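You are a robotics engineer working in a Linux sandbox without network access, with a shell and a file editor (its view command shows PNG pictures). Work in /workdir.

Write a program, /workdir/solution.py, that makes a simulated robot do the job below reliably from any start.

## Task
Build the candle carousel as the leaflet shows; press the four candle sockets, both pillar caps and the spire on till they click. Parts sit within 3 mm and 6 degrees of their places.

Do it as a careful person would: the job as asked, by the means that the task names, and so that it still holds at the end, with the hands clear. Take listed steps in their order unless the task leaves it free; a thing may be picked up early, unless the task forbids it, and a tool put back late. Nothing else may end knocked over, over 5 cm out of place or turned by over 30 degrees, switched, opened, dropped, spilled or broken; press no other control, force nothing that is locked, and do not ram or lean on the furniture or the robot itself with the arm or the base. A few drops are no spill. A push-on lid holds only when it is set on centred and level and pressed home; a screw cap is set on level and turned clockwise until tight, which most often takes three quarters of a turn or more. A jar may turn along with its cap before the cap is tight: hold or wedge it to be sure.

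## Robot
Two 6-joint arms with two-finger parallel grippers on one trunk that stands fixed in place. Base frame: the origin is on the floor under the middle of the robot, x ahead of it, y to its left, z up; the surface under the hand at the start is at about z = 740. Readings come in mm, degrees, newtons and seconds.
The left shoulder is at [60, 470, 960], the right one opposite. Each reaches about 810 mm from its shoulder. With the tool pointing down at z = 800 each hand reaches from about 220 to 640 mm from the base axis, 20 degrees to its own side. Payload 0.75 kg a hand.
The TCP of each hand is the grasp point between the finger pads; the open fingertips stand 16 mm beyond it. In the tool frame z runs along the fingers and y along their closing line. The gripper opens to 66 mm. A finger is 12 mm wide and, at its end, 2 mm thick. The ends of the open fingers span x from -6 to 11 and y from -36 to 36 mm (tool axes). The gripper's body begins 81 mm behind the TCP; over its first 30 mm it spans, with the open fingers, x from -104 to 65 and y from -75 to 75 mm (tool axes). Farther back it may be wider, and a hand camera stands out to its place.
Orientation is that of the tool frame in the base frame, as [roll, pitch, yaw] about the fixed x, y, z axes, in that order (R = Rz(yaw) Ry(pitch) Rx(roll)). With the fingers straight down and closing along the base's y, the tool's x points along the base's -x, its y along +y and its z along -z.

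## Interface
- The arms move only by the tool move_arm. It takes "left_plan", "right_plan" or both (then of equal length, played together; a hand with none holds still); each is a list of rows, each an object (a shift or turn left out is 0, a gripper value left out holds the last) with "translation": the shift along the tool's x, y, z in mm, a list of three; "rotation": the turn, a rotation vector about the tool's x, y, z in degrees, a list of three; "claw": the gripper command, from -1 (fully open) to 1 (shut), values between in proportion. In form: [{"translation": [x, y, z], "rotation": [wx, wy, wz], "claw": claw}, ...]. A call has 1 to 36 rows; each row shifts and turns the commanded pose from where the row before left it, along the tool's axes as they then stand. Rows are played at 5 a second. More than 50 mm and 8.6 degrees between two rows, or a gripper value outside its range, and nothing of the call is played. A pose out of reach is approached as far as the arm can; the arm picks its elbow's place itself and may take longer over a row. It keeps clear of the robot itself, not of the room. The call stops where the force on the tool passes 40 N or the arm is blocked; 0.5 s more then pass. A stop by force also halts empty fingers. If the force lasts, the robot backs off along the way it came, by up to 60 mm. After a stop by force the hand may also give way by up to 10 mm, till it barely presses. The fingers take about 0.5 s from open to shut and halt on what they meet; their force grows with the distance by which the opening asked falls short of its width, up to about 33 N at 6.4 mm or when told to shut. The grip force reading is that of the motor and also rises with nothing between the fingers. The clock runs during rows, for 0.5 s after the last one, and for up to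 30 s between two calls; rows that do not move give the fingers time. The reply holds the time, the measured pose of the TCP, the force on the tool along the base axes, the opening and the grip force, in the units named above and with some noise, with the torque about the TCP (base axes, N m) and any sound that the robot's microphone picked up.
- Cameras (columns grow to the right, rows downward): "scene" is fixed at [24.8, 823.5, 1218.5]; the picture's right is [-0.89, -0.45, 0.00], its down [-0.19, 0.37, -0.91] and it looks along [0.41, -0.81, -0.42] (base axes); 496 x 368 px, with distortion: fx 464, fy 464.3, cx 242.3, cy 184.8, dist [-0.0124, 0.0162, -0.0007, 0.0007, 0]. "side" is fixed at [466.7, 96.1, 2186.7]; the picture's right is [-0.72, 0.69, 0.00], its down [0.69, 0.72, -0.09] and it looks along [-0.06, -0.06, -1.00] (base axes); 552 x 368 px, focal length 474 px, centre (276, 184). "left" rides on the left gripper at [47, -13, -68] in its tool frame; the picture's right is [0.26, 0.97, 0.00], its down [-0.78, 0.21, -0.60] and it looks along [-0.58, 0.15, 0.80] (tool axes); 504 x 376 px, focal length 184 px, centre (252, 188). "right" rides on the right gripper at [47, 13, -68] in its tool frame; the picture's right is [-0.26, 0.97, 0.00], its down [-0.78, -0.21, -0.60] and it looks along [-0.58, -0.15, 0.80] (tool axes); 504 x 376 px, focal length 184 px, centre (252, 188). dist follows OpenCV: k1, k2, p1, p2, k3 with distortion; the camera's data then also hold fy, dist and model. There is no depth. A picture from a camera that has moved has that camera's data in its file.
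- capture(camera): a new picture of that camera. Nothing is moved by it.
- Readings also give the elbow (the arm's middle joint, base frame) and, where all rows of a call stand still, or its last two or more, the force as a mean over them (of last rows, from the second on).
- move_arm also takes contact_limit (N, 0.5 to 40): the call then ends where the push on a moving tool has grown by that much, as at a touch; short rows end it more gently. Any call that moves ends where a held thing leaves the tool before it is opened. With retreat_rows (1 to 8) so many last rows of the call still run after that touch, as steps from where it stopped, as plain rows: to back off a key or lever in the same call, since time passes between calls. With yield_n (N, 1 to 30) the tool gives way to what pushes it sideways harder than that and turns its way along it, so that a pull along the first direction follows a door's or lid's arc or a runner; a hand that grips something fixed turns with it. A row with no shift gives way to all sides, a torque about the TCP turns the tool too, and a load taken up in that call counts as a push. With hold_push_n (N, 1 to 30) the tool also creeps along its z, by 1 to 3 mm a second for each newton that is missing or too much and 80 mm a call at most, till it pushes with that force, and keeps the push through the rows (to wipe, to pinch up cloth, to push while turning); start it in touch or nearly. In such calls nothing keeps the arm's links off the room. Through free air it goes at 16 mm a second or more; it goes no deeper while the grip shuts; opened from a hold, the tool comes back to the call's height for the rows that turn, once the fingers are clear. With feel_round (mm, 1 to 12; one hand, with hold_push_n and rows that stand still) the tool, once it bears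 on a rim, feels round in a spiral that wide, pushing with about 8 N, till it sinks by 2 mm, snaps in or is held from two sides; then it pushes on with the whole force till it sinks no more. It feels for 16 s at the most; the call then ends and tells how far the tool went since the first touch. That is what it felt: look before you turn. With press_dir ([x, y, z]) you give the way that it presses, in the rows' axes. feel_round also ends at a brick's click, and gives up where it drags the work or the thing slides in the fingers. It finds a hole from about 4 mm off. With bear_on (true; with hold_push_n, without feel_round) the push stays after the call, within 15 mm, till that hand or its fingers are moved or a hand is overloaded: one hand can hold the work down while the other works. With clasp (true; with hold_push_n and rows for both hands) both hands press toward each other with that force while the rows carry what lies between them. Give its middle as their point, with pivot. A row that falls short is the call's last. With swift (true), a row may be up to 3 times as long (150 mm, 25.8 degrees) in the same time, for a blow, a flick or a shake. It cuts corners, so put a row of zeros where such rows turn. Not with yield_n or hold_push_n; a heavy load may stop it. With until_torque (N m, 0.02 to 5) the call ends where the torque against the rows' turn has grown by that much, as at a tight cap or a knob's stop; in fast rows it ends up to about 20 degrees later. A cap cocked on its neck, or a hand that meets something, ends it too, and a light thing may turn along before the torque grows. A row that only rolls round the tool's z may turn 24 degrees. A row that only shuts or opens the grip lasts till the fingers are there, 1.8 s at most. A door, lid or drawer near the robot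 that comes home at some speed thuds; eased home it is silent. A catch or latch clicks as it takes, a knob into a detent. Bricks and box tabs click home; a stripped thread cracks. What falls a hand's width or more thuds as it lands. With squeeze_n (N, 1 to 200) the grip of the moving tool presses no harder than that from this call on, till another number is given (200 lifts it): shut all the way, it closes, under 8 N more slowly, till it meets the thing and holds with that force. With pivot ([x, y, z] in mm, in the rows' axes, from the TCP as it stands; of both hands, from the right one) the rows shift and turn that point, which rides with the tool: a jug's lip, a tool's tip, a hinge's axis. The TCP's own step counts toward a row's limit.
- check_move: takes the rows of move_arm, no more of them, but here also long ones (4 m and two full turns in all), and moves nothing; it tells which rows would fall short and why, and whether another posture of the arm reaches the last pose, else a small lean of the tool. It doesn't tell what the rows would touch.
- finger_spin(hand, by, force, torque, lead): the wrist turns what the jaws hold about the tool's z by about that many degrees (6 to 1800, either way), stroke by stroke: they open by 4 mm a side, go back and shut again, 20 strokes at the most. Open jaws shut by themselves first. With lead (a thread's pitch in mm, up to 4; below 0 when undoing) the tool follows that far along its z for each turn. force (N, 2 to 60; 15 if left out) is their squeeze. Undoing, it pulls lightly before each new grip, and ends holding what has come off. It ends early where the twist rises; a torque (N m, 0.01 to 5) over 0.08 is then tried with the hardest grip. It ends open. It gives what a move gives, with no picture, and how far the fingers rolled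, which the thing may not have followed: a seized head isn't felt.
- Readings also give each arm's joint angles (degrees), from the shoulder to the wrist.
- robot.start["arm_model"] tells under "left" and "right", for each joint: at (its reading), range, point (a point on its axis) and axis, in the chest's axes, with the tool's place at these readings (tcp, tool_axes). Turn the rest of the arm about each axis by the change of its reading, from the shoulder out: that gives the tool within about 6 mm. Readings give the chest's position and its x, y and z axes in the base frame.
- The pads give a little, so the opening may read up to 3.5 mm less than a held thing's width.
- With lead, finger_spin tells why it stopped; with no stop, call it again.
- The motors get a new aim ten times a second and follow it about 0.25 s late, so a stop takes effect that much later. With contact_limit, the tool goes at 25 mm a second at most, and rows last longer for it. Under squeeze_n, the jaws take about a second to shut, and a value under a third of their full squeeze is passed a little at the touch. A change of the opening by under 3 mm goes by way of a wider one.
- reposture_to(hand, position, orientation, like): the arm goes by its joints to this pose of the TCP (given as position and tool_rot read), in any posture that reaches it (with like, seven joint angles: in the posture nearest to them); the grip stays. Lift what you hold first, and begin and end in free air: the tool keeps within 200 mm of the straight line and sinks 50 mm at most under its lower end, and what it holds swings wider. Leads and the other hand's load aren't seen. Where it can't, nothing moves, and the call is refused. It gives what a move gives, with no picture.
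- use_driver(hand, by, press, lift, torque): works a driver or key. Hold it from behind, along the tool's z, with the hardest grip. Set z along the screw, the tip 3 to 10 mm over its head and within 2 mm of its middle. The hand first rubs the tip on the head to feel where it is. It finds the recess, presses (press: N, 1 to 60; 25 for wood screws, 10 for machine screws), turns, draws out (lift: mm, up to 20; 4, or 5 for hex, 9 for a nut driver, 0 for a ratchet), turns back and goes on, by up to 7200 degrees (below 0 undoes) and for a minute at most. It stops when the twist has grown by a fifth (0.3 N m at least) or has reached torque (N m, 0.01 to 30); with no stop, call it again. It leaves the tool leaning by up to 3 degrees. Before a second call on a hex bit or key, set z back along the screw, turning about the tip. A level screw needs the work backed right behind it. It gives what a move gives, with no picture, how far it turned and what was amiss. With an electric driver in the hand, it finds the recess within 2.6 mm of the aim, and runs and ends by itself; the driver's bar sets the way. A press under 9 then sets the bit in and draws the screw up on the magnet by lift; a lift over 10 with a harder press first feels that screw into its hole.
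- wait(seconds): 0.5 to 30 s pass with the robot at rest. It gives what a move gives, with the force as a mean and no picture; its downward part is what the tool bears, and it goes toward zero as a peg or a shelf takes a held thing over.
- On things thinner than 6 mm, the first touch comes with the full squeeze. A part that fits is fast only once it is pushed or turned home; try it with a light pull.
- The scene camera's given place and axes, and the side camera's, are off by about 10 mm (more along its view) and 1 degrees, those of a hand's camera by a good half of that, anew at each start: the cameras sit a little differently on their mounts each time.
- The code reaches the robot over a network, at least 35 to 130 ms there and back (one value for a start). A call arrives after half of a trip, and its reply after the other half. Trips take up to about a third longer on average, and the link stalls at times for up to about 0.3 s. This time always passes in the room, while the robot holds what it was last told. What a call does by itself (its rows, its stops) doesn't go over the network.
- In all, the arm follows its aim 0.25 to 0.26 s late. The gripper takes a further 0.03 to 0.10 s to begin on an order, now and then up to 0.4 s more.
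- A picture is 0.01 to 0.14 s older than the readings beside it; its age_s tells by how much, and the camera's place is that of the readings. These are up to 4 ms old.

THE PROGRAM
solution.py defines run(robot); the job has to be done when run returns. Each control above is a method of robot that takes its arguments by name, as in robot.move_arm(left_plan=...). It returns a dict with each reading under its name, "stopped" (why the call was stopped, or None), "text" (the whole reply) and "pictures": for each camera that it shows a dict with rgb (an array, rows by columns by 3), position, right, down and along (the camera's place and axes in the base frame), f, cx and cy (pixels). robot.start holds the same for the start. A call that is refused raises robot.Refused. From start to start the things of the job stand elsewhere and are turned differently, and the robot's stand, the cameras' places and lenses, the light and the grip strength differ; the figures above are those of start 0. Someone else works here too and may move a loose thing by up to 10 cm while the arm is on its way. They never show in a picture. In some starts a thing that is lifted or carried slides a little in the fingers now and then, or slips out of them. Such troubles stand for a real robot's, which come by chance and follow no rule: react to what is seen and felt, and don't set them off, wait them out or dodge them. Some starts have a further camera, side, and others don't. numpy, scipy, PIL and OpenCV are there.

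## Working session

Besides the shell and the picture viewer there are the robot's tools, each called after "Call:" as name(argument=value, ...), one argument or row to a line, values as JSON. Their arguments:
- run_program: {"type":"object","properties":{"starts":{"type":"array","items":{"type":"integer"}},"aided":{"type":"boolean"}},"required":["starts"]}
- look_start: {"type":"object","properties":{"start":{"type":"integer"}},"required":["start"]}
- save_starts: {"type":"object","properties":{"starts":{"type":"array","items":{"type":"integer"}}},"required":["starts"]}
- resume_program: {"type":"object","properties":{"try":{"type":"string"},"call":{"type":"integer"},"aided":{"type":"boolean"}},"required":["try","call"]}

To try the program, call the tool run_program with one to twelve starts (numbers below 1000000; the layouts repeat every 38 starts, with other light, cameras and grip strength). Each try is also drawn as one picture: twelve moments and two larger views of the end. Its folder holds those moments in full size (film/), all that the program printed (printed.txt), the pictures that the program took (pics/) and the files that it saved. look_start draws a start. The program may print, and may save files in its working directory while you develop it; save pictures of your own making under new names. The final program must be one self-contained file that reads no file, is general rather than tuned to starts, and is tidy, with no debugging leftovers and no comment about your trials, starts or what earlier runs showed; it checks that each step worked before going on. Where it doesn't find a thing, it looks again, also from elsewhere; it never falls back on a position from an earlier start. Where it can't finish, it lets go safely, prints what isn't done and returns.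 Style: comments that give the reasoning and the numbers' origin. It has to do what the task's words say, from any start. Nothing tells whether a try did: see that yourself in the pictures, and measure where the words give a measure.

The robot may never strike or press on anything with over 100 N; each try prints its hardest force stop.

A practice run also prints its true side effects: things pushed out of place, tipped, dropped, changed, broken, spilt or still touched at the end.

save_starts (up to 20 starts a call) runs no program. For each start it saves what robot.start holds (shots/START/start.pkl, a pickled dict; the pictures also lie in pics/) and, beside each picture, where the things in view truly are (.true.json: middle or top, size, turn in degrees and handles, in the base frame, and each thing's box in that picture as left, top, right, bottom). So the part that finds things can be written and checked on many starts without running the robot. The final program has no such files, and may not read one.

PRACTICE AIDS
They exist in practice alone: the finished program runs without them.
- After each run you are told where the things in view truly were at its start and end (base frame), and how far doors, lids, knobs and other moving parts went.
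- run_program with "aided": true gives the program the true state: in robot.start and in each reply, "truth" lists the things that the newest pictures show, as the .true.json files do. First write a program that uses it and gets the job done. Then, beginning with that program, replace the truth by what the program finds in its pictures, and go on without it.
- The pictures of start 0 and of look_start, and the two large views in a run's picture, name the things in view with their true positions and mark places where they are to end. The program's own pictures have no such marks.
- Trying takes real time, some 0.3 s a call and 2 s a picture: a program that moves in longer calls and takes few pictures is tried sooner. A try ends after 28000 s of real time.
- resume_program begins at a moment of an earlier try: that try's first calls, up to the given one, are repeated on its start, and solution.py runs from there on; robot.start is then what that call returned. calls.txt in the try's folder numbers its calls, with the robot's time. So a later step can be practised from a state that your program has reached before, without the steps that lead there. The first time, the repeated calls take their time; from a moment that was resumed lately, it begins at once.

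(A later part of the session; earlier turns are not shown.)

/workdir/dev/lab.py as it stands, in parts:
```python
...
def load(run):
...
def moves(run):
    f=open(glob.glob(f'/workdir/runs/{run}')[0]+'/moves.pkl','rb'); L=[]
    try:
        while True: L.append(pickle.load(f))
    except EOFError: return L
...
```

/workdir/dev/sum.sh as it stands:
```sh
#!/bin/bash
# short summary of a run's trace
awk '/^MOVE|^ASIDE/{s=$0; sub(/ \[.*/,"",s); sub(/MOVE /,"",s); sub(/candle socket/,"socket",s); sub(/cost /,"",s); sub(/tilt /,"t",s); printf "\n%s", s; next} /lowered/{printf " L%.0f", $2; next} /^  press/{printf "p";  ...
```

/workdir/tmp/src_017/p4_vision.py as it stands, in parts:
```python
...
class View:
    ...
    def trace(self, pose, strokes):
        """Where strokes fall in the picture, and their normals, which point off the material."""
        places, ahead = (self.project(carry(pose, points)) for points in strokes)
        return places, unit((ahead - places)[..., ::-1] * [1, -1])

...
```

Call:
run_program(
  starts=[156,178,161,153,158,160,162,165,169,170,171,173],
  aided=true,
)

```text
start 156: the program ran to its end; ended at 1699 s after 977 calls; force stops 0; side effects: none; picture: runs/018_start156/film.png
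truly, at the start (base frame, mm): carousel base middle [393.0, 28.0, 749.0], turned -89.0 degrees; red candle middle [360.0, 402.0, 780.0], turned -85.0 degrees; red candle middle [364.0, 346.0, 780.0], turned -85.0 degrees; red candle middle [369.0, 291.0, 780.0], turned -85.0 degrees; red candle middle [374.0, 235.0, 780.0], turned -85.0 degrees; spindle bush middle [684.0, -285.0, 750.0], turned -10.0 degrees; turntable middle [543.0, -291.0, 844.0], turned -89.0 degrees; wooden tree middle [394.0, -136.0, 766.0], turned 96.0 degrees; wooden tree middle [710.0, -208.0, 766.0], turned 169.0 degrees; wooden tree middle [582.0, 1.0, 766.0], turned 9.0 degrees; pillar middle [542.0, -146.0, 818.0], turned -89.0 degrees; pillar middle [542.0, -201.0, 818.0], turned -89.0 degrees; cross bar middle [332.0, -294.0, 745.0], turned 130.0 degrees; carousel fan middle [535.0, 390.0, 756.0], turned -172.0 degrees; candle socket middle [304.0, 397.0, 763.0], turned -85.0 degrees; candle socket middle [309.0, 342.0, 763.0], turned -85.0 degrees
truly, at the end (base frame, mm): carousel base middle [391.0, 27.0, 749.0], turned -88.0 degrees; red candle middle [332.0, 82.0, 798.0], turned -81.0 degrees; red candle middle [447.0, 85.0, 798.0], turned -50.0 degrees; red candle middle [336.0, -32.0, 798.0], turned -59.0 degrees; red candle middle [450.0, -28.0, 797.0], turned -59.0 degrees; spindle bush middle [392.0, 27.0, 758.0], turned 43.0 degrees; turntable middle [392.0, 27.0, 852.0], turned -45.0 degrees; wooden tree middle [384.0, 57.0, 800.0], turned 75.0 degrees; wooden tree middle [422.0, 19.0, 800.0], turned -86.0 degrees; wooden tree middle [370.0, 4.0, 800.0], turned 55.0 degrees; pillar middle [389.0, 99.0, 819.0], turned -69.0 degrees; pillar middle [394.0, -45.0,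 819.0], turned -57.0 degrees; cross bar middle [391.0, 27.0, 880.0], turned 92.0 degrees; carousel fan middle [392.0, 27.0, 924.0], turned 173.0 degrees; candle socket middle [333.0, 82.0, 763.0], turned -123.0 degrees; candle socket middle [446.0, 86.0, 763.0], turned -109.0 degrees

start 178: the program ran to its end; ended at 1760 s after 1031 calls; force stops 0; side effects: none; picture: runs/018_start178/film.png
truly, at the start (base frame, mm): carousel base middle [546.0, -67.0, 749.0], turned -90.0 degrees; red candle middle [403.0, 247.0, 780.0], turned -92.0 degrees; red candle middle [401.0, 191.0, 780.0], turned -92.0 degrees; red candle middle [399.0, 135.0, 780.0], turned -92.0 degrees; red candle middle [396.0, 79.0, 780.0], turned -92.0 degrees; spindle bush middle [480.0, -476.0, 750.0], turned -119.0 degrees; turntable middle [556.0, -379.0, 844.0], turned -87.0 degrees; wooden tree middle [327.0, -67.0, 766.0], turned -85.0 degrees; wooden tree middle [413.0, -414.0, 766.0], turned -153.0 degrees; wooden tree middle [271.0, -397.0, 766.0], turned 76.0 degrees; pillar middle [550.0, -234.0, 818.0], turned -87.0 degrees; pillar middle [552.0, -289.0, 818.0], turned -87.0 degrees; cross bar middle [373.0, -279.0, 745.0], turned -151.0 degrees; carousel fan middle [558.0, 170.0, 756.0], turned 19.0 degrees; candle socket middle [347.0, 250.0, 763.0], turned -92.0 degrees; candle socket middle [345.0, 194.0, 763.0], turned -92.0 degrees
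truly, at the end (base frame, mm): carousel base middle [358.0, -68.0, 749.0], turned -91.0 degrees; red candle middle [304.0, -13.0, 798.0], turned -69.0 degrees; red candle middle [416.0, -13.0, 798.0], turned -110.0 degrees; red candle middle [414.0, -126.0, 798.0], turned -71.0 degrees; red candle middle [300.0, -125.0, 798.0], turned -41.0 degrees; spindle bush middle [359.0, -68.0, 758.0], turned -44.0 degrees; turntable middle [359.0, -68.0, 852.0], turned 71.0 degrees; wooden tree middle [353.0, -38.0, 800.0], turned -1.0 degrees; wooden tree middle [389.0, -79.0, 800.0], turned -49.0 degrees; wooden tree middle [336.0, -89.0, 800.0], turned 45.0 degrees; pillar middle [357.0, -140.0, 819.0], turned -57.0 degrees; pillar middle [360.0, 4.0, 819.0], turned -68.0 degrees; cross bar middle [359.0, -69.0, 880.0], turned -91.0 degrees; carousel fan middle [359.0, -68.0, 924.0], turned 1.0 degrees; candle socket middle [303.0, -11.0, 764.0], turned -97.0 degrees; candle socket middle [416.0, -12.0, 763.0], turned -93.0 degrees

start 161: the program ran to its end; ended at 1759 s after 1021 calls; force stops 0; side effects: none; picture: runs/018_start161/film.png
truly, at the start (base frame, mm): carousel base middle [480.0, -8.0, 749.0], turned -87.0 degrees; red candle middle [394.0, 366.0, 780.0], turned -99.0 degrees; red candle middle [385.0, 311.0, 780.0], turned -99.0 degrees; red candle middle [376.0, 255.0, 780.0], turned -99.0 degrees; red candle middle [367.0, 200.0, 780.0], turned -99.0 degrees; spindle bush middle [341.0, -335.0, 750.0], turned -82.0 degrees; turntable middle [570.0, -345.0, 844.0], turned -87.0 degrees; wooden tree middle [279.0, -218.0, 766.0], turned -75.0 degrees; wooden tree middle [643.0, 77.0, 766.0], turned 152.0 degrees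; wooden tree middle [444.0, -267.0, 766.0], turned 56.0 degrees; pillar middle [562.0, -201.0, 818.0], turned -87.0 degrees; pillar middle [565.0, -256.0, 818.0], turned -87.0 degrees; cross bar middle [303.0, 17.0, 745.0], turned -80.0 degrees; carousel fan middle [544.0, 294.0, 756.0], turned 164.0 degrees; candle socket middle [339.0, 375.0, 763.0], turned -99.0 degrees; candle socket middle [330.0, 320.0, 763.0], turned -99.0 degrees
truly, at the end (base frame, mm): carousel base middle [452.0, -11.0, 749.0], turned -87.0 degrees; red candle middle [392.0, 41.0, 798.0], turned -70.0 degrees; red candle middle [506.0, 49.0, 798.0], turned -101.0 degrees; red candle middle [398.0, -72.0, 798.0], turned -30.0 degrees; red candle middle [512.0, -65.0, 798.0], turned -71.0 degrees; spindle bush middle [452.0, -11.0, 758.0], turned -164.0 degrees; turntable middle [453.0, -11.0, 852.0], turned -170.0 degrees; wooden tree middle [429.0, -31.0, 800.0], turned 168.0 degrees; wooden tree middle [482.0, -21.0, 800.0], turned -24.0 degrees; wooden tree middle [447.0, 20.0, 800.0], turned -156.0 degrees; pillar middle [448.0, 61.0, 819.0], turned -59.0 degrees; pillar middle [456.0, -83.0, 819.0], turned -53.0 degrees; cross bar middle [452.0, -11.0, 880.0], turned -87.0 degrees; carousel fan middle [453.0, -11.0, 924.0], turned 179.0 degrees; candle socket middle [392.0, 42.0, 763.0], turned -127.0 degrees; candle socket middle [506.0, 49.0, 763.0], turned -28.0 degrees

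start 153: the program ran to its end; ended at 1626 s after 952 calls; force stops 0; side effects: none; picture: runs/018_start153/film.png
truly, at the start (base frame, mm): carousel base middle [470.0, -70.0, 749.0], turned -87.0 degrees; red candle middle [350.0, 311.0, 780.0], turned -86.0 degrees; red candle middle [353.0, 256.0, 780.0], turned -86.0 degrees; red candle middle [357.0, 200.0, 780.0], turned -86.0 degrees; red candle middle [360.0, 144.0, 780.0], turned -86.0 degrees; spindle bush middle [306.0, -420.0, 750.0], turned -65.0 degrees; turntable middle [510.0, -391.0, 844.0], turned -90.0 degrees; wooden tree middle [409.0, -467.0, 766.0], turned -90.0 degrees; wooden tree middle [603.0, -33.0, 766.0], turned 87.0 degrees; wooden tree middle [291.0, -105.0, 766.0], turned -158.0 degrees; pillar middle [510.0, -245.0, 818.0], turned -90.0 degrees; pillar middle [510.0, -300.0, 818.0], turned -90.0 degrees; cross bar middle [364.0, -270.0, 745.0], turned -129.0 degrees; carousel fan middle [536.0, 222.0, 756.0], turned -174.0 degrees; candle socket middle [294.0, 308.0, 763.0], turned -86.0 degrees; candle socket middle [298.0, 252.0, 763.0], turned -86.0 degrees
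truly, at the end (base frame, mm): carousel base middle [384.0, 1.0, 749.0], turned -84.0 degrees; red candle middle [322.0, 52.0, 798.0], turned -60.0 degrees; red candle middle [436.0, 62.0, 798.0], turned -42.0 degrees; red candle middle [333.0, -62.0, 798.0], turned -60.0 degrees; red candle middle [446.0, -50.0, 798.0], turned -51.0 degrees; turntable middle [384.0, 2.0, 852.0], turned -155.0 degrees; wooden tree middle [366.0, -24.0, 800.0], turned -103.0 degrees; wooden tree middle [371.0, 30.0, 800.0], turned 25.0 degrees; wooden tree middle [415.0, -1.0, 800.0], turned 100.0 degrees; pillar middle [376.0, 73.0, 819.0], turned -40.0 degrees; pillar middle [391.0, -70.0, 819.0], turned -57.0 degrees; cross bar middle [384.0, 1.0, 880.0], turned -84.0 degrees; carousel fan middle [384.0, 2.0, 924.0], turned 166.0 degrees; candle socket middle [321.0, 52.0, 763.0], turned -109.0 degrees; candle socket middle [435.0, 63.0, 764.0], turned -99.0 degrees; candle socket middle [333.0, -61.0, 763.0], turned -59.0 degrees

start 158: the program ran to its end; ended at 1667 s after 970 calls; force stops 0; side effects: none; picture: runs/018_start158/film.png
truly, at the start (base frame, mm): carousel base middle [556.0, 120.0, 749.0], turned -73.0 degrees; red candle middle [388.0, 380.0, 780.0], turned -92.0 degrees; red candle middle [386.0, 324.0, 780.0], turned -92.0 degrees; red candle middle [384.0, 268.0, 780.0], turned -92.0 degrees; red candle middle [383.0, 212.0, 780.0], turned -92.0 degrees; spindle bush middle [583.0, -35.0, 750.0], turned 159.0 degrees; turntable middle [608.0, -245.0, 844.0], turned -90.0 degrees; wooden tree middle [375.0, 42.0, 766.0], turned 96.0 degrees; wooden tree middle [433.0, -75.0, 766.0], turned 25.0 degrees; wooden tree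 middle [717.0, -348.0, 766.0], turned 56.0 degrees; pillar middle [608.0, -100.0, 818.0], turned -90.0 degrees; pillar middle [608.0, -155.0, 818.0], turned -90.0 degrees; cross bar middle [334.0, -235.0, 745.0], turned 80.0 degrees; carousel fan middle [553.0, 434.0, 756.0], turned 163.0 degrees; candle socket middle [332.0, 382.0, 763.0], turned -92.0 degrees; candle socket middle [330.0, 326.0, 763.0], turned -92.0 degrees
truly, at the end (base frame, mm): carousel base middle [399.0, -12.0, 749.0], turned -65.0 degrees; red candle middle [323.0, 15.0, 798.0], turned -70.0 degrees; red candle middle [427.0, 63.0, 798.0], turned -40.0 degrees; red candle middle [370.0, -87.0, 798.0], turned -10.0 degrees; red candle middle [474.0, -40.0, 798.0], turned 119.0 degrees; spindle bush middle [399.0, -12.0, 758.0], turned -121.0 degrees; turntable middle [399.0, -12.0, 852.0], turned -49.0 degrees; wooden tree middle [393.0, 18.0, 800.0], turned 143.0 degrees; wooden tree middle [429.0, -22.0, 800.0], turned 15.0 degrees; wooden tree middle [376.0, -33.0, 800.0], turned 43.0 degrees; pillar middle [429.0, -77.0, 819.0], turned -51.0 degrees; pillar middle [369.0, 54.0, 819.0], turned -102.0 degrees; cross bar middle [399.0, -12.0, 880.0], turned 115.0 degrees; carousel fan middle [399.0, -12.0, 924.0], turned 138.0 degrees; candle socket middle [323.0, 16.0, 763.0], turned -134.0 degrees; candle socket middle [427.0, 63.0, 764.0], turned -110.0 degrees

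start 160: the program ran to its end; ended at 1775 s after 1039 calls; force stops 0; side effects: none; picture: runs/018_start160/film.png
truly, at the start (base frame, mm): carousel base middle [534.0, 95.0, 749.0], turned -90.0 degrees; red candle middle [421.0, 429.0, 780.0], turned -101.0 degrees; red candle middle [410.0, 374.0, 780.0], turned -101.0 degrees; red candle middle [399.0, 319.0, 780.0], turned -101.0 degrees; red candle middle [389.0, 264.0, 780.0], turned -101.0 degrees; spindle bush middle [386.0, 34.0, 750.0], turned -162.0 degrees; turntable middle [562.0, -214.0, 844.0], turned -119.0 degrees; wooden tree middle [508.0, -348.0, 766.0], turned -115.0 degrees; wooden tree middle [625.0, -344.0, 766.0], turned 150.0 degrees; wooden tree middle [441.0, -75.0, 766.0], turned 142.0 degrees; pillar middle [633.0, -88.0, 818.0], turned -119.0 degrees; pillar middle [606.0, -135.0, 818.0], turned -119.0 degrees; cross bar middle [357.0, -139.0, 745.0], turned 117.0 degrees; carousel fan middle [613.0, 412.0, 756.0], turned 163.0 degrees; candle socket middle [366.0, 440.0, 763.0], turned -101.0 degrees; candle socket middle [355.0, 385.0, 763.0], turned -101.0 degrees
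truly, at the end (base frame, mm): carousel base middle [449.0, -16.0, 749.0], turned -95.0 degrees; red candle middle [398.0, 46.0, 798.0], turned -93.0 degrees; red candle middle [387.0, -68.0, 798.0], turned -51.0 degrees; red candle middle [501.0, -77.0, 798.0], turned 20.0 degrees; spindle bush middle [449.0, -16.0, 758.0], turned -101.0 degrees; turntable middle [449.0, -16.0, 852.0], turned 22.0 degrees; wooden tree middle [419.0, -12.0, 800.0], turned 164.0 degrees; wooden tree middle [468.0, 8.0, 800.0], turned -49.0 degrees; wooden tree middle [461.0, -45.0, 800.0], turned 153.0 degrees; pillar middle [442.0, -87.0, 819.0], turned -71.0 degrees; pillar middle [455.0, 56.0, 819.0], turned -170.0 degrees; cross bar middle [449.0, -16.0, 880.0], turned 85.0 degrees; carousel fan middle [449.0, -16.0, 924.0], turned 160.0 degrees; candle socket middle [397.0, 46.0, 763.0], turned -141.0 degrees; candle socket middle [511.0, 36.0, 763.0], turned -53.0 degrees; candle socket middle [387.0, -67.0, 763.0], turned -49.0 degrees

start 162: the program ran to its end; ended at 1697 s after 974 calls; force stops 0; side effects: none; picture: runs/018_start162/film.png
truly, at the start (base frame, mm): carousel base middle [552.0, 92.0, 749.0], turned -93.0 degrees; red candle middle [400.0, 444.0, 780.0], turned -91.0 degrees; red candle middle [400.0, 388.0, 780.0], turned -91.0 degrees; red candle middle [399.0, 332.0, 780.0], turned -91.0 degrees; red candle middle [398.0, 276.0, 780.0], turned -91.0 degrees; spindle bush middle [431.0, -245.0, 750.0], turned -167.0 degrees; turntable middle [575.0, -236.0, 844.0], turned -105.0 degrees; wooden tree middle [440.0, -100.0, 766.0], turned 53.0 degrees; wooden tree middle [453.0, -181.0, 766.0], turned -8.0 degrees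; wooden tree middle [367.0, 83.0, 766.0], turned 49.0 degrees; pillar middle [613.0, -96.0, 818.0], turned -105.0 degrees; pillar middle [599.0, -149.0, 818.0], turned -105.0 degrees; cross bar middle [337.0, -194.0, 745.0], turned 82.0 degrees; carousel fan middle [573.0, 411.0, 756.0], turned 177.0 degrees; candle socket middle [344.0, 445.0, 763.0], turned -91.0 degrees; candle socket middle [344.0, 389.0, 763.0], turned -91.0 degrees
truly, at the end (base frame, mm): carousel base middle [409.0, 29.0, 749.0], turned -86.0 degrees; red candle middle [348.0, 81.0, 798.0], turned -90.0 degrees; red candle middle [462.0, 90.0, 798.0], turned -70.0 degrees; red candle middle [357.0, -33.0, 798.0], turned -79.0 degrees; red candle middle [471.0, -24.0, 798.0], turned 101.0 degrees; spindle bush middle [409.0, 29.0, 758.0], turned -136.0 degrees; turntable middle [410.0, 28.0, 852.0], turned -73.0 degrees; wooden tree middle [433.0, 7.0, 800.0], turned 64.0 degrees; wooden tree middle [380.0, 19.0, 800.0], turned -88.0 degrees; wooden tree middle [417.0, 59.0, 800.0], turned 76.0 degrees; pillar middle [415.0, -43.0, 819.0], turned -87.0 degrees; pillar middle [404.0, 100.0, 819.0], turned -147.0 degrees; cross bar middle [410.0, 28.0, 880.0], turned 95.0 degrees; carousel fan middle [410.0, 28.0, 924.0], turned 161.0 degrees; candle socket middle [348.0, 81.0, 763.0], turned -125.0 degrees; candle socket middle [462.0, 90.0, 763.0], turned -112.0 degrees

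start 165: the program ran to its end; ended at 1807 s after 1052 calls; force stops 0; side effects: none; picture: runs/018_start165/film.png
truly, at the start (base frame, mm): carousel base middle [555.0, 79.0, 749.0], turned -91.0 degrees; red candle middle [438.0, 412.0, 780.0], turned -83.0 degrees; red candle middle [444.0, 357.0, 780.0], turned -83.0 degrees; red candle middle [451.0, 301.0, 780.0], turned -83.0 degrees; red candle middle [457.0, 245.0, 780.0], turned -83.0 degrees; spindle bush middle [337.0, -50.0, 750.0], turned 125.0 degrees; turntable middle [618.0, -288.0, 844.0], turned -94.0 degrees; wooden tree middle [479.0, -327.0, 766.0], turned -58.0 degrees; wooden tree middle [492.0, -248.0, 766.0], turned -71.0 degrees; wooden tree middle [480.0, -86.0, 766.0], turned 112.0 degrees; pillar middle [628.0, -144.0, 818.0], turned -94.0 degrees; pillar middle [624.0, -198.0, 818.0], turned -94.0 degrees; cross bar middle [407.0, 36.0, 745.0], turned 90.0 degrees; carousel fan middle [618.0, 434.0, 756.0], turned 122.0 degrees; candle socket middle [382.0, 406.0, 763.0], turned -83.0 degrees; candle socket middle [389.0, 350.0, 763.0], turned -83.0 degrees
truly, at the end (base frame, mm): carousel base middle [406.0, -3.0, 749.0], turned -90.0 degrees; red candle middle [350.0, 54.0, 798.0], turned -91.0 degrees; red candle middle [465.0, 52.0, 798.0], turned -110.0 degrees; red candle middle [349.0, -60.0, 798.0], turned -42.0 degrees; red candle middle [463.0, -60.0, 798.0], turned 6.0 degrees; spindle bush middle [406.0, -3.0, 758.0], turned 164.0 degrees; turntable middle [407.0, -3.0, 852.0], turned 76.0 degrees; wooden tree middle [385.0, -25.0, 800.0], turned -136.0 degrees; wooden tree middle [437.0, -10.0, 800.0], turned -28.0 degrees; wooden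 tree middle [398.0, 27.0, 800.0], turned -133.0 degrees; pillar middle [406.0, -75.0, 819.0], turned -41.0 degrees; pillar middle [406.0, 69.0, 819.0], turned -141.0 degrees; cross bar middle [406.0, -3.0, 880.0], turned 90.0 degrees; carousel fan middle [407.0, -3.0, 924.0], turned 68.0 degrees; candle socket middle [349.0, 54.0, 763.0], turned -134.0 degrees; candle socket middle [463.0, 54.0, 764.0], turned -153.0 degrees

start 169: the program ran to its end; ended at 1698 s after 999 calls; force stops 0; side effects: none; picture: runs/018_start169/film.png
truly, at the start (base frame, mm): carousel base middle [480.0, 113.0, 749.0], turned -90.0 degrees; red candle middle [343.0, 433.0, 780.0], turned -82.0 degrees; red candle middle [351.0, 378.0, 780.0], turned -82.0 degrees; red candle middle [359.0, 322.0, 780.0], turned -82.0 degrees; red candle middle [367.0, 267.0, 780.0], turned -82.0 degrees; spindle bush middle [325.0, -109.0, 750.0], turned -105.0 degrees; turntable middle [536.0, -229.0, 844.0], turned -91.0 degrees; wooden tree middle [344.0, 16.0, 766.0], turned -161.0 degrees; wooden tree middle [402.0, -27.0, 766.0], turned -2.0 degrees; wooden tree middle [646.0, 64.0, 766.0], turned 175.0 degrees; pillar middle [539.0, -84.0, 818.0], turned -91.0 degrees; pillar middle [538.0, -139.0, 818.0], turned -91.0 degrees; cross bar middle [389.0, -274.0, 745.0], turned 150.0 degrees; carousel fan middle [632.0, 424.0, 756.0], turned -170.0 degrees; candle socket middle [287.0, 425.0, 763.0], turned -82.0 degrees; candle socket middle [295.0, 370.0, 763.0], turned -82.0 degrees
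truly, at the end (base frame, mm): carousel base middle [385.0, 15.0, 749.0], turned -92.0 degrees; red candle middle [330.0, 74.0, 798.0], turned -82.0 degrees; red candle middle [445.0, 69.0, 798.0], turned -60.0 degrees; red candle middle [326.0, -40.0, 797.0], turned -40.0 degrees; red candle middle [440.0, -45.0, 798.0], turned -61.0 degrees; turntable middle [385.0, 15.0, 852.0], turned -154.0 degrees; wooden tree middle [416.0, 13.0, 800.0], turned 135.0 degrees; wooden tree middle [367.0, -11.0, 800.0], turned -116.0 degrees; wooden tree middle [371.0, 43.0, 800.0], turned 124.0 degrees; pillar middle [382.0, -57.0, 819.0], turned -65.0 degrees; pillar middle [388.0, 87.0, 819.0], turned -54.0 degrees; cross bar middle [385.0, 15.0, 880.0], turned -92.0 degrees; carousel fan middle [384.0, 16.0, 924.0], turned 138.0 degrees; candle socket middle [330.0, 74.0, 763.0], turned -135.0 degrees; candle socket middle [444.0, 70.0, 763.0], turned -95.0 degrees; candle socket middle [326.0, -40.0, 763.0], turned 172.0 degrees

start 170: the program ran to its end; ended at 1513 s after 828 calls; force stops 0; side effects: none; picture: runs/018_start170/film.png
truly, at the start (base frame, mm): carousel base middle [455.0, 124.0, 749.0], turned -89.0 degrees; red candle middle [355.0, 471.0, 780.0], turned -88.0 degrees; red candle middle [357.0, 415.0, 780.0], turned -88.0 degrees; red candle middle [359.0, 359.0, 780.0], turned -88.0 degrees; red candle middle [361.0, 303.0, 780.0], turned -88.0 degrees; spindle bush middle [289.0, 31.0, 750.0], turned 93.0 degrees; turntable middle [567.0, -236.0, 844.0], turned -97.0 degrees; wooden tree middle [312.0, 101.0, 766.0], turned 23.0 degrees; wooden tree middle [313.0, -326.0, 766.0], turned 91.0 degrees; wooden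 tree middle [648.0, 66.0, 766.0], turned 156.0 degrees; pillar middle [586.0, -92.0, 818.0], turned -97.0 degrees; pillar middle [579.0, -146.0, 818.0], turned -97.0 degrees; cross bar middle [382.0, -139.0, 745.0], turned 178.0 degrees; carousel fan middle [521.0, 404.0, 756.0], turned -107.0 degrees; candle socket middle [299.0, 469.0, 763.0], turned -88.0 degrees; candle socket middle [301.0, 413.0, 763.0], turned -88.0 degrees
truly, at the end (base frame, mm): carousel base middle [434.0, 3.0, 749.0], turned -91.0 degrees; red candle middle [379.0, 61.0, 798.0], turned -100.0 degrees; red candle middle [493.0, 58.0, 798.0], turned -34.0 degrees; red candle middle [376.0, -53.0, 798.0], turned -19.0 degrees; red candle middle [490.0, -54.0, 798.0], turned 24.0 degrees; spindle bush middle [434.0, 3.0, 758.0], turned 91.0 degrees; turntable middle [434.0, 3.0, 852.0], turned 64.0 degrees; wooden tree middle [408.0, -14.0, 800.0], turned -164.0 degrees; wooden tree middle [462.0, -11.0, 800.0], turned 102.0 degrees; wooden tree middle [431.0, 34.0, 800.0], turned 86.0 degrees; pillar middle [433.0, -69.0, 819.0], turned -55.0 degrees; pillar middle [436.0, 75.0, 819.0], turned -148.0 degrees; cross bar middle [382.0, -139.0, 745.0], turned 178.0 degrees; carousel fan middle [521.0, 404.0, 756.0], turned -107.0 degrees; candle socket middle [378.0, 61.0, 763.0], turned -139.0 degrees; candle socket middle [493.0, 59.0, 763.0], turned 130.0 degrees
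Not finished (the cross bar is not where it was). Still to be fitted: 1 x cross bar, 2 x pillar cap, 1 x fan, 1 x spire

start 171: the program ran to its end; ended at 1615 s after 949 calls; force stops 0; side effects: none; picture: runs/018_start171/film.png
truly, at the start (base frame, mm): carousel base middle [412.0, -28.0, 749.0], turned -175.0 degrees; red candle middle [342.0, 299.0, 780.0], turned -85.0 degrees; red candle middle [347.0, 243.0, 780.0], turned -85.0 degrees; red candle middle [352.0, 187.0, 780.0], turned -85.0 degrees; red candle middle [358.0, 132.0, 780.0], turned -85.0 degrees; spindle bush middle [437.0, -495.0, 750.0], turned -38.0 degrees; turntable middle [563.0, -335.0, 844.0], turned -87.0 degrees; wooden tree middle [558.0, -102.0, 766.0], turned -152.0 degrees; wooden tree middle [365.0, -244.0, 766.0], turned -71.0 degrees; wooden tree middle [350.0, -184.0, 766.0], turned 100.0 degrees; pillar middle [556.0, -190.0, 818.0], turned -87.0 degrees; pillar middle [558.0, -245.0, 818.0], turned -87.0 degrees; cross bar middle [395.0, -310.0, 745.0], turned -10.0 degrees; carousel fan middle [517.0, 234.0, 756.0], turned -33.0 degrees; candle socket middle [286.0, 294.0, 763.0], turned -85.0 degrees; candle socket middle [291.0, 238.0, 763.0], turned -85.0 degrees
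truly, at the end (base frame, mm): carousel base middle [355.0, -14.0, 749.0], turned -174.0 degrees; red candle middle [293.0, 37.0, 798.0], turned -121.0 degrees; red candle middle [407.0, 48.0, 798.0], turned -98.0 degrees; red candle middle [304.0, -77.0, 798.0], turned -20.0 degrees; red candle middle [418.0, -64.0, 798.0], turned -70.0 degrees; spindle bush middle [356.0, -14.0, 758.0], turned 91.0 degrees; turntable middle [356.0, -14.0, 852.0], turned 74.0 degrees; wooden tree middle [348.0, 17.0, 800.0], turned 88.0 degrees; wooden tree middle [386.0, -22.0, 800.0], turned 8.0 degrees; wooden tree middle [334.0, -35.0, 800.0], turned 60.0 degrees; pillar middle [284.0, -21.0, 819.0], turned -41.0 degrees; pillar middle [427.0, -7.0, 819.0], turned -10.0 degrees; cross bar middle [355.0, -14.0, 880.0], turned 6.0 degrees; carousel fan middle [356.0, -14.0, 924.0], turned -35.0 degrees; candle socket middle [293.0, 37.0, 763.0], turned -108.0 degrees; candle socket middle [407.0, 48.0, 763.0], turned -140.0 degrees

start 173: the program ran to its end; ended at 1786 s after 1037 calls; force stops 0; side effects: none; picture: runs/018_start173/film.png
truly, at the start (base frame, mm): carousel base middle [522.0, 82.0, 749.0], turned -105.0 degrees; red candle middle [455.0, 460.0, 780.0], turned -98.0 degrees; red candle middle [448.0, 404.0, 780.0], turned -98.0 degrees; red candle middle [440.0, 349.0, 780.0], turned -98.0 degrees; red candle middle [433.0, 293.0, 780.0], turned -98.0 degrees; spindle bush middle [365.0, 12.0, 750.0], turned 69.0 degrees; turntable middle [498.0, -297.0, 844.0], turned -114.0 degrees; wooden tree middle [389.0, -179.0, 766.0], turned 59.0 degrees; wooden tree middle [332.0, 150.0, 766.0], turned -34.0 degrees; wooden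 tree middle [400.0, -76.0, 766.0], turned -137.0 degrees; pillar middle [556.0, -165.0, 818.0], turned -114.0 degrees; pillar middle [534.0, -215.0, 818.0], turned -114.0 degrees; cross bar middle [299.0, -203.0, 745.0], turned -81.0 degrees; carousel fan middle [695.0, 391.0, 756.0], turned -25.0 degrees; candle socket middle [399.0, 467.0, 763.0], turned -98.0 degrees; candle socket middle [392.0, 412.0, 763.0], turned -98.0 degrees
truly, at the end (base frame, mm): carousel base middle [365.0, 13.0, 749.0], turned -108.0 degrees; red candle middle [438.0, 47.0, 798.0], turned -111.0 degrees; red candle middle [329.0, 85.0, 798.0], turned -120.0 degrees; red candle middle [293.0, -24.0, 798.0], turned -120.0 degrees; red candle middle [401.0, -59.0, 798.0], turned -55.0 degrees; spindle bush middle [365.0, 13.0, 758.0], turned 82.0 degrees; turntable middle [365.0, 13.0, 852.0], turned -27.0 degrees; wooden tree middle [351.0, -15.0, 800.0], turned 29.0 degrees; wooden tree middle [348.0, 39.0, 800.0], turned 37.0 degrees; wooden tree middle [396.0, 14.0, 800.0], turned -98.0 degrees; pillar middle [342.0, -55.0, 819.0], turned -89.0 degrees; pillar middle [387.0, 81.0, 819.0], turned -99.0 degrees; cross bar middle [365.0, 13.0, 880.0], turned -109.0 degrees; carousel fan middle [365.0, 13.0, 924.0], turned -76.0 degrees; candle socket middle [292.0, -23.0, 763.0], turned -128.0 degrees; candle socket middle [329.0, 85.0, 763.0], turned -141.0 degrees
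```

```bash
cd /workdir && cat > dev/brief.sh <<'E'
#!/bin/bash
# dev/brief.sh 018: only what was unusual
for d in /workdir/runs/$1_*; do r=$(basename $d); echo "== $r snaps $(grep -c 'HEARD.*snap' $d/trace.txt) other sounds: $(grep HEARD $d/trace.txt | grep -vc snap)"; /workdir/dev/sum.sh $r | grep -v "STATION\|DRAWN\|^ASIDE.*[0-9]$\|TURN" | grep "!\|False\|ppppp\|L.*L.*L\|L-\?[0-2][^0-9]\|tilt [3-9]\|tilt [0-9][0-9]" | cut -c1-140 | head -${2:-8}; done
E
chmod +x dev/brief.sh; dev/brief.sh 018; grep -A14 "^MOVE cross" runs/018_start170/trace.txt | cut -c1-150 | head -50
```

```text
== 018_start153 snaps 7 other sounds: 0
  !#47 TROUBLE the bush is not where it was
  !#49 FOUND bush [305.3 -497.8 740.9] 0.00 1.25
candle left 2.68 t0. L15. #119 [-0.1 -0.2 -0.1] 2.33 z [761 835 tilt 3
== 018_start156 snaps 7 other sounds: 0
cross bar right 3.49 t22.. L21.. s L35.. L18. #131 [0.2 -1.0 0.1] 1.54 z [875 885 tilt 0
  !#139 TROUBLE the pillar cap is not where it was
  !#143 FOUND pillar cap [545.4 -8.5 738.4] 0.00 1.37
  !#151 TROUBLE the pillar cap has shifted in the fingers.. snap L9p #155 [0.1 -0.2 -3.5] 0.45
== 018_start158 snaps 7 other sounds: 0
== 018_start160 snaps 7 other sounds: 0
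socket left 5.46 t40.. L-7.. s L1pppp snappp #40 [-2.8 2.8 -0.3] 2.16 z [750 776 tilt 0
socket left 3.41 t22.. L5p snappp #54 [0.0 0.5 -0.5] 1.01 z [762 791 tilt 4
== 018_start161 snaps 7 other sounds: 0
tree right 4.76 t40.. s L9.. #83 [-1.3 1.0 1.9] 9.81 False  z [772 829 tilt 10
  !#83 TROUBLE the tree is not where it was
== 018_start162 snaps 7 other sounds: 0
  !#121 TROUBLE the cross bar is not where it was
  !#125 FOUND cross bar [344.6 -257.1 739.3] 0.00 1.49
  !#127 FOUND fan [573.3 405.9 739.8] 0.00 1.06
== 018_start165 snaps 7 other sounds: 0
candle left 3.40 t30. L15. #128 [0.4 0.7 -0.1] 3.05 z [761 835 tilt 3
== 018_start169 snaps 7 other sounds: 0
pillar cap right 1.44 t12.. L-1. snap L8p #150 [0.4 0.5 -0 0.19
== 018_start170 snaps 4 other sounds: 0
  !#130 STOPPED 774 stopped in row 10 (right hand): the held thing left the tool; the commanded pose is now the measured one
  !#130 TROUBLE the right arm did not get there: stopped in row 10 (right hand): the held thing left the tool; the commanded pose is now t
  !#131 TROUBLE the cross bar is not where it was
  !#134 TROUBLE the cross bar is not where it was
  !#137 TROUBLE the cross bar is not where it was
== 018_start171 snaps 7 other sounds: 0
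== 018_start173 snaps 7 other sounds: 0
pillar right 5.12 t22. s L1.. L12. #91 [0.4 -0.1 -0.2] 0.34 z [745 893 tilt 0
candle left 2.99 t0. L15. #115 [0.1 0.3 -0.3] 3.04 z [761 835 tilt 3
== 018_start178 snaps 7 other sounds: 0
  !#26 TROUBLE the spire is not where it was
candle left 2.43 t12.. L15. #135 [-0.0 0.0 -0.2] 2.32 z [761 835 tilt 3
MOVE cross bar right cost 2.88 tilt 22 [383.3 -139.5 739.7] [434.2 2.8 892.9] final
  travel left [380.0 470.0 1000.0] gap 11.17 miss [0.3 0.1 -0.1 0.0 0.4 -0.2]
  viewpoint right 2.38 182.01 0.00
  travel right [301.2 -96.6 810.1] gap 29.51 miss [0.2 -1.1 0.3 -0.2 0.1 -0.0]
  #129 right
   measure cross bar 0.61 [0.6 0.1 -0.0] 0.97
  travel right [361.1 -138.7 781.4] gap 26.67 miss [-0.0 -0.4 0.4 0.1 -0.1 -0.2]
  #130 right
   measure cross bar 0.60 [-0.9 0.3 0.3] 0.87
   measure cross bar 0.60 [0.0 0.0 -0.0] 0.94
    inch right want [0.8 -0.4 -3.9] step [2.4 -1.9 -3.4] miss [0.2 -0.1 -0.3]
  shut 20.70 moved [0.9 0.1 0.3]
STOPPED 774 stopped in row 10 (right hand): the held thing left the tool; the commanded pose is now the measured one
TEXT 774 move_arm right joints allow a turn about the tool's z of: [90.0, -260.0] | stopped in row 10 (right hand): the held thing left the tool; the 
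TROUBLE the right arm did not get there: stopped in row 10 (right hand): the held thing left the tool; the commanded pose is now the measured one
--
MOVE cross bar right cost 2.73 tilt 22 [383.8 -140.0 769.6] [434.2 2.8 892.9] final
  viewpoint right 2.53 189.46 0.00
  travel right [362.5 -163.8 903.7] gap 29.11 miss [0.2 -1.2 -1.5 -0.4 0.1 0.1]
  #131 right
   measure cross bar 0.32 [-4.1 -1.0 0.4] 0.45
TROUBLE the cross bar is not where it was
  viewpoint left -7.70 418.67 0.00
  travel left [417.2 52.6 1044.8] gap 45.00 miss [-0.8 0.3 0.7 0.0 -0.2 0.0]
  #132 left
  viewpoint left -5.17 393.20 0.67
  travel left [281.0 38.0 984.1] gap 28.11 miss [0.6 0.3 0.7 -0.1 -0.1 -0.2]
  #133 left
   measure base 0.76 [0.2 0.0 -0.1] 0.97
   measure pillar rack 0.55 [0.2 0.5 -0.0] 0.98
STATE 787 t 1428.30 real 1514.09 cpu 54.07
MOVE cross bar right cost 1.92 tilt 30 [383.8 -160.3 887.3] [434.8 3.2 892.8] final
  travel left [380.0 470.0 1000.0] gap 27.61 miss [-1.3 0.2 -0.9 -0.1 0.5 0.2]
  viewpoint right 2.50 218.73 0.00
  travel right [327.5 -144.5 1033.7] gap 41.66 miss [-0.3 0.6 -0.9 -0.0 -0.0 0.1]
  #134 right
   measure cross bar 0.04 [-4.8 -3.8 0.1] 0.12
TROUBLE the cross bar is not where it was
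  viewpoint left -8.28 315.64 0.00
  travel left [346.4 -27.5 975.6] gap 29.20 miss [0.9 1.3 0.4 -0.1 0.2 -0.0]
  #135 left
  viewpoint left -6.80 490.33 0.00
  travel left [267.0 93.6 1088.8] gap 29.30 miss [0.1 -0.3 0.5 -0.2 0.2 0.2]
  #136 left
   measure base 0.74 [0.1 -0.1 0.2] 0.97
   measure candle rack 0.63 [0.6 0.0 -1.3] 0.94
--
MOVE cross bar right cost 2.66 tilt 30 [348.4 -139.8 1015.8] [435.0 2.8 893.0] final
  viewpoint right 2.34 187.22 0.00
  travel right [276.6 -168.0 1105.2] gap 37.13 miss [-0.0 0.6 -0.5 0.1 -0.1 -0.0]
```

```bash
cd /workdir && grep "^TEXT 774" runs/018_start170/trace.txt; python - <<'E'
import pickle,numpy as np
f=open('/workdir/runs/018_start170/moves.pkl','rb')
try:
    while 1:
        e=pickle.load(f)
        if 771<=e['call']<=790 and e['side']=='right': print(e['call'],e['by'],e['by2'],len(e['aims']),e['t'],e['w'],e['gf'],e['force'])
except EOFError: pass
E
grep -B22 -A8 "has shifted" runs/018_start156/trace.txt | grep -v "^  #\|carrier\|viewpoint" | cut -c1-150; grep -B8 -A22 "TROUBLE the spire" runs/018_start178/trace.txt | grep -v "^  #\|carrier\|viewpoint" | cut -c1-130
```

```text
TEXT 774 move_arm right joints allow a turn about the tool's z of: [90.0, -260.0] | stopped in row 10 (right hand): the held thing left the tool; the commanded pose is now the measured one
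771 follow grab 7 1401.5 37.5 0.0 [0.0, 0.5, 1.8]
772 inch settle 3 1402.7 37.5 0.0 [-1.3, -0.1, 2.1]
773 set_opening grab 7 1405.0 20.7 33.0 [-0.9, 0.4, 2.8]
776 follow rise 10 1409.3 0.0 25.8 [-0.7, -0.4, -0.9]
778 follow travel 14 1413.6 0.0 25.3 [0.8, 0.2, -3.5]
779 set_opening look_from 3 1415.2 66.1 0.1 [0.3, -0.4, -2.3]
   measure pillar cap 0.63 [-0.0 -0.0 0.0] 0.97
    inch right want [0.1 -0.7 -3.7] step [-1.3 1.7 -4.4] miss [-0.3 0.2 1.4]
    inch right want [-0.3 0.2 1.4] step [-0.5 0.1 6.1] miss [-0.4 -0.3 0.3]
  shut 18.70 moved [1.0 1.1 0.3]
  travel right [388.5 -44.4 922.8] gap 11.87 miss [1.2 -0.3 0.9 0.2 0.2 -0.2]
  travel left [327.6 55.9 958.6] gap 33.16 miss [-0.0 -0.0 1.3 -0.2 -0.3 0.2]
   trials [41.3]
   gauge 0.41 [83.9 87.9] off [-5.1 -1.0 13.6] lean 1.70 [0.6 -0.8 -0.9 0.5 1.3 1.7]
   trials [43.5]
   gauge 0.44 [92.8 91.6] off [-0.1 -0.8 15.8] lean 5.48 [-0.1 -0.1 0.5 -3.2 4.5 0.8]
   trials [41.9]
   gauge 0.42 [89.7 85.4] off [1.0 1.2 16.6] lean 11.71 [0.5 0.3 -0.5 3.9 -10.6 -2.6]
TROUBLE the pillar cap has shifted in the fingers
  travel left [380.0 470.0 1000.0] gap 32.81 miss [-0.7 1.2 -2.1 -0.1 0.5 0.3]
  travel right [392.0 -42.8 923.4] gap 16.99 miss [0.0 -0.1 0.8 0.3 0.1 0.1]
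  travel left [339.8 108.4 950.8] gap 38.07 miss [0.2 -0.8 3.0 -0.5 -0.2 -0.2]
   trials [47.6]
    inch right want [-1.0 -0.8 -4.4] step [0.1 0.1 -1.7] miss [-1.9 -1.0 -4.0]
    inch right want [-1.9 -1.0 -5.7] step [0.0 0.1 -1.7] miss [-2.6 -1.2 -5.7]
  lowered -1.58 of 0 [2.6 1.2 1.6] False 12.88
ASIDE spire right cost 1.96 [403.8 -171.9 739.0] [472.0 -392.0 740.0]
  travel right [426.4 -162.3 834.3] gap 14.34 miss [-0.6 -0.6 0.1 -0.2 0.1 0.3]
   measure spire 0.20 [-2.3 0.9 0.1] 0.41
TROUBLE the spire is not where it was
  travel right [380.0 -470.0 1000.0] gap 45.00 miss [0.5 -0.4 -0.5 -0.1 -0.0 -0.1]
  travel left [358.2 -99.3 990.6] gap 45.00 miss [0.6 -0.0 1.3 -0.2 -0.0 -0.1]
  travel left [469.9 57.5 971.9] gap 45.00 miss [-1.6 -0.7 -0.5 0.0 0.3 0.0]
  travel right [439.1 -203.5 971.9] gap 45.00 miss [-1.7 -0.8 0.4 0.1 0.4 0.1]
  travel right [308.0 -193.9 1115.8] gap 45.00 miss [0.2 1.5 0.2 0.1 -0.1 0.0]
   measure base 0.82 [0.2 0.3 0.0] 0.99
   measure candle rack 0.62 [-0.1 1.1 0.3] 0.89
   measure pillar rack 0.57 [-0.6 0.5 1.1] 0.95
   measure candle socket 0.24 [0.6 -0.3 0.8] 0.80
   measure candle socket 0.27 [0.3 -0.9 -0.1] 0.70
   measure candle socket 0.36 [-0.6 -0.7 0.2] 0.76
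   measure candle 0.42 [-0.3 -0.7 0.1] 0.86
   measure candle socket 0.41 [-0.4 -0.3 -0.3] 0.73
   measure pillar 0.41 [-0.7 0.3 -0.5] 0.89
```

```bash
cd /workdir && grep -A12 "has shifted" runs/018_start156/trace.txt | grep gauge | cut -c1-150; python - <<'E'
import pickle,numpy as np
np.set_printoptions(precision=1,suppress=True,linewidth=200)
f=open('/workdir/runs/018_start160/moves.pkl','rb'); n=0
try:
    while 1:
        e=pickle.load(f)
        if e['held']=='candle socket' and e['side']=='left':
            n+=1
            if n<26: print(e['call'],e['by'],e['by2'],np.degrees(e['aims'][-1][1:3]),np.degrees(e['reading'][1:3]),np.degrees(e['errors'][1:2]))
except EOFError: pass
E
grep "^STATION\|^DRAWN" runs/018_start160/trace.txt; cat dev/show.py
```

```text
   gauge 0.48 [81.9 96.7] off [-0.6 1.1 14.3] lean 5.37 [0.6 -0.1 -0.5 1.7 -5.8 2.4]
173 follow rise [ 23.6 117.8] [ 24.9 117.9] [0.1]
176 follow travel [59.8 49.2] [60.2 50. ] [0.1]
182 follow line_up [63.5 40.6] [64.2 40.8] [0.1]
185 inch settle [65.1 36.2] [65.9 36.6] [0.1]
186 inch settle [64.3 36.6] [65.9 36.5] [0.1]
187 inch settle [64.7 36.6] [65.9 36.6] [0.1]
188 inch settle [64.7 36.7] [65.9 36.6] [0.1]
189 inch settle [65.  36.6] [65.9 36.6] [0.1]
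190 inch lower [64.3 36.5] [66.  36.5] [0.1]
191 inch lower [64.7 36.5] [66.  36.6] [0.1]
192 inch lower [64.9 37.1] [66.  37.4] [0.1]
193 inch lower [65.1 36.2] [66.1 36.3] [0.1]
194 relax insert [64.6 35.8] [66.1 36.2] [0.1]
195 follow insert [64.9 37.3] [65.6 37.7] [0.1]
198 follow line_up [62.1 43.9] [62.7 44.2] [0.1]
201 inch settle [63.4 40.4] [63.9 41.4] [0.1]
202 inch settle [62.7 40.9] [63.9 41.3] [0.1]
203 inch lower [62.7 40.8] [63.9 41.1] [0.1]
204 inch lower [64.2 39.7] [65.2 39.8] [0.1]
205 inch lower [63.4 39.3] [65.2 39.7] [0.1]
206 inch lower [63.2 39.3] [65.2 39.5] [0.1]
207 stir lower [63.2 39.3] [65.1 40. ] [0.1]
208 inch lower [63.7 39.8] [65.1 39.9] [0.1]
209 press press_home [64.3 39.9] [65.1 40.2] [0.1]
210 press press_home [65.  39.7] [65.2 40. ] [0.1]
STATION [528.6 95.7 740.0] [452.0 -4.0 740.0] -90.07
DRAWN [444.7 -17.6 741.1] -94.76
"""show.py RUN NAME HALF pics... : crops around the held (or the named, nearest to the gripper) thing with the model drawn"""
import sys; sys.path.insert(0,'/workdir/dev')
from lab import *
L=load(sys.argv[1]); name=sys.argv[2]; half=float(sys.argv[3]); ims=[]; N=[int(n) for n in sys.argv[4:]]
for n in N:
    e=L[n]; v=vw(e); T=things_of(e); tips=[origin(forward(s,e['reading'][s]+e['errors'][s][:6])) for s in SIDES]
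    t=min([t for t in T if name in t.shape.name],key=lambda t:min(norm(t.middle-p) for p in tips))
    c=carry(t.pose,float(os.environ.get('Z',0))*UP)
    ims.append(draw(v,[] if os.environ.get('BARE') else [t]+[o for o in T if o is not t and norm((o.middle-c)[:2])<90],T,size=int(os.environ.get('S',320)),around=c,half=half*v.focal/norm(c-origin(v.pose)),text='%d %s'%(n,e['h'])))
sheet(ims,min(len(N),int(os.environ.get('C',4))))
```

```bash
cd /workdir && grep -A40 "TROUBLE the spire" runs/018_start178/trace.txt | grep "spire" | cut -c1-130; python dev/show.py 018_start178 spire 45 26 29 30 31
```

```text
TROUBLE the spire is not where it was
   measure spire 0.42 [0.4 1.0 -0.2] 0.95
ASIDE spire right cost 2.01 [404.2 -170.8 738.9] [428.0 -480.0 740.0]
   measure spire 0.35 [0.7 0.8 -1.0] 0.93
```

View /workdir/tmp/a.png

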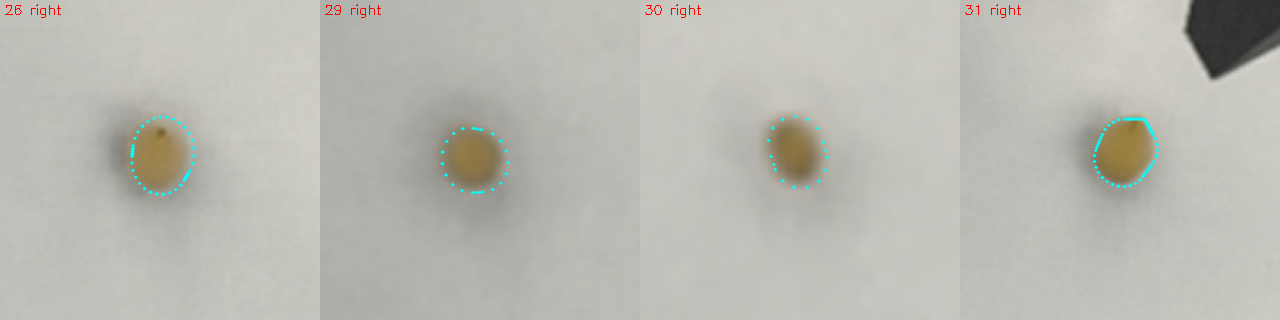

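```bash
cd /workdir && cat runs/018_*/trace.txt | awk '/^MOVE|^ASIDE/{n=$2" "$3; sub(/ left| right/,"",n)} /^  shut/{s[n]+=$2; c[n]++; if(!(n in lo)||$2<lo[n])lo[n]=$2; if($2>hi[n])hi[n]=$2} END{for(k in s) print k, s[k]/c[k], lo[k], hi[k]}'; cat runs/018_*/trace.txt | grep "measure spire" | awk '{printf "%s/%s ", $3, $NF}'
```

```text
fan 22.6182 22.40 23.00
cross bar 20.8692 20.70 21.10
pillar 14.5583 14.30 14.70
pillar cap 18.744 18.20 19.00
bush 18.68 18.40 18.90
turntable 7.4 7.00 7.60
candle 11.6385 11.30 11.80
tree 17.4909 7.00 19.70
spire 12.8333 12.70 13.00
candle socket 16.75 16.60 17.10
0.43/0.92 0.62/0.95 0.57/0.97 0.42/0.90 0.63/0.94 0.51/0.96 0.42/0.90 0.49/0.93 0.53/0.95 0.43/0.92 0.61/0.94 0.53/0.97 0.49/0.92 0.62/0.91 0.57/0.96 0.30/0.93 0.32/0.93 0.54/0.92 0.61/0.90 0.61/0.94 0.62/0.92 0.62/0.92 0.68/0.95 0.52/0.82 0.73/0.92 0.65/0.91 0.26/0.66 0.36/0.85 0.36/0.83 0.54/0.91 0.66/0.94 0.63/0.96 0.20/0.41 0.42/0.95 0.35/0.93 0.35/0.92 0.36/0.95 0.38/0.88 0.49/0.95 0.48/0.95 
```

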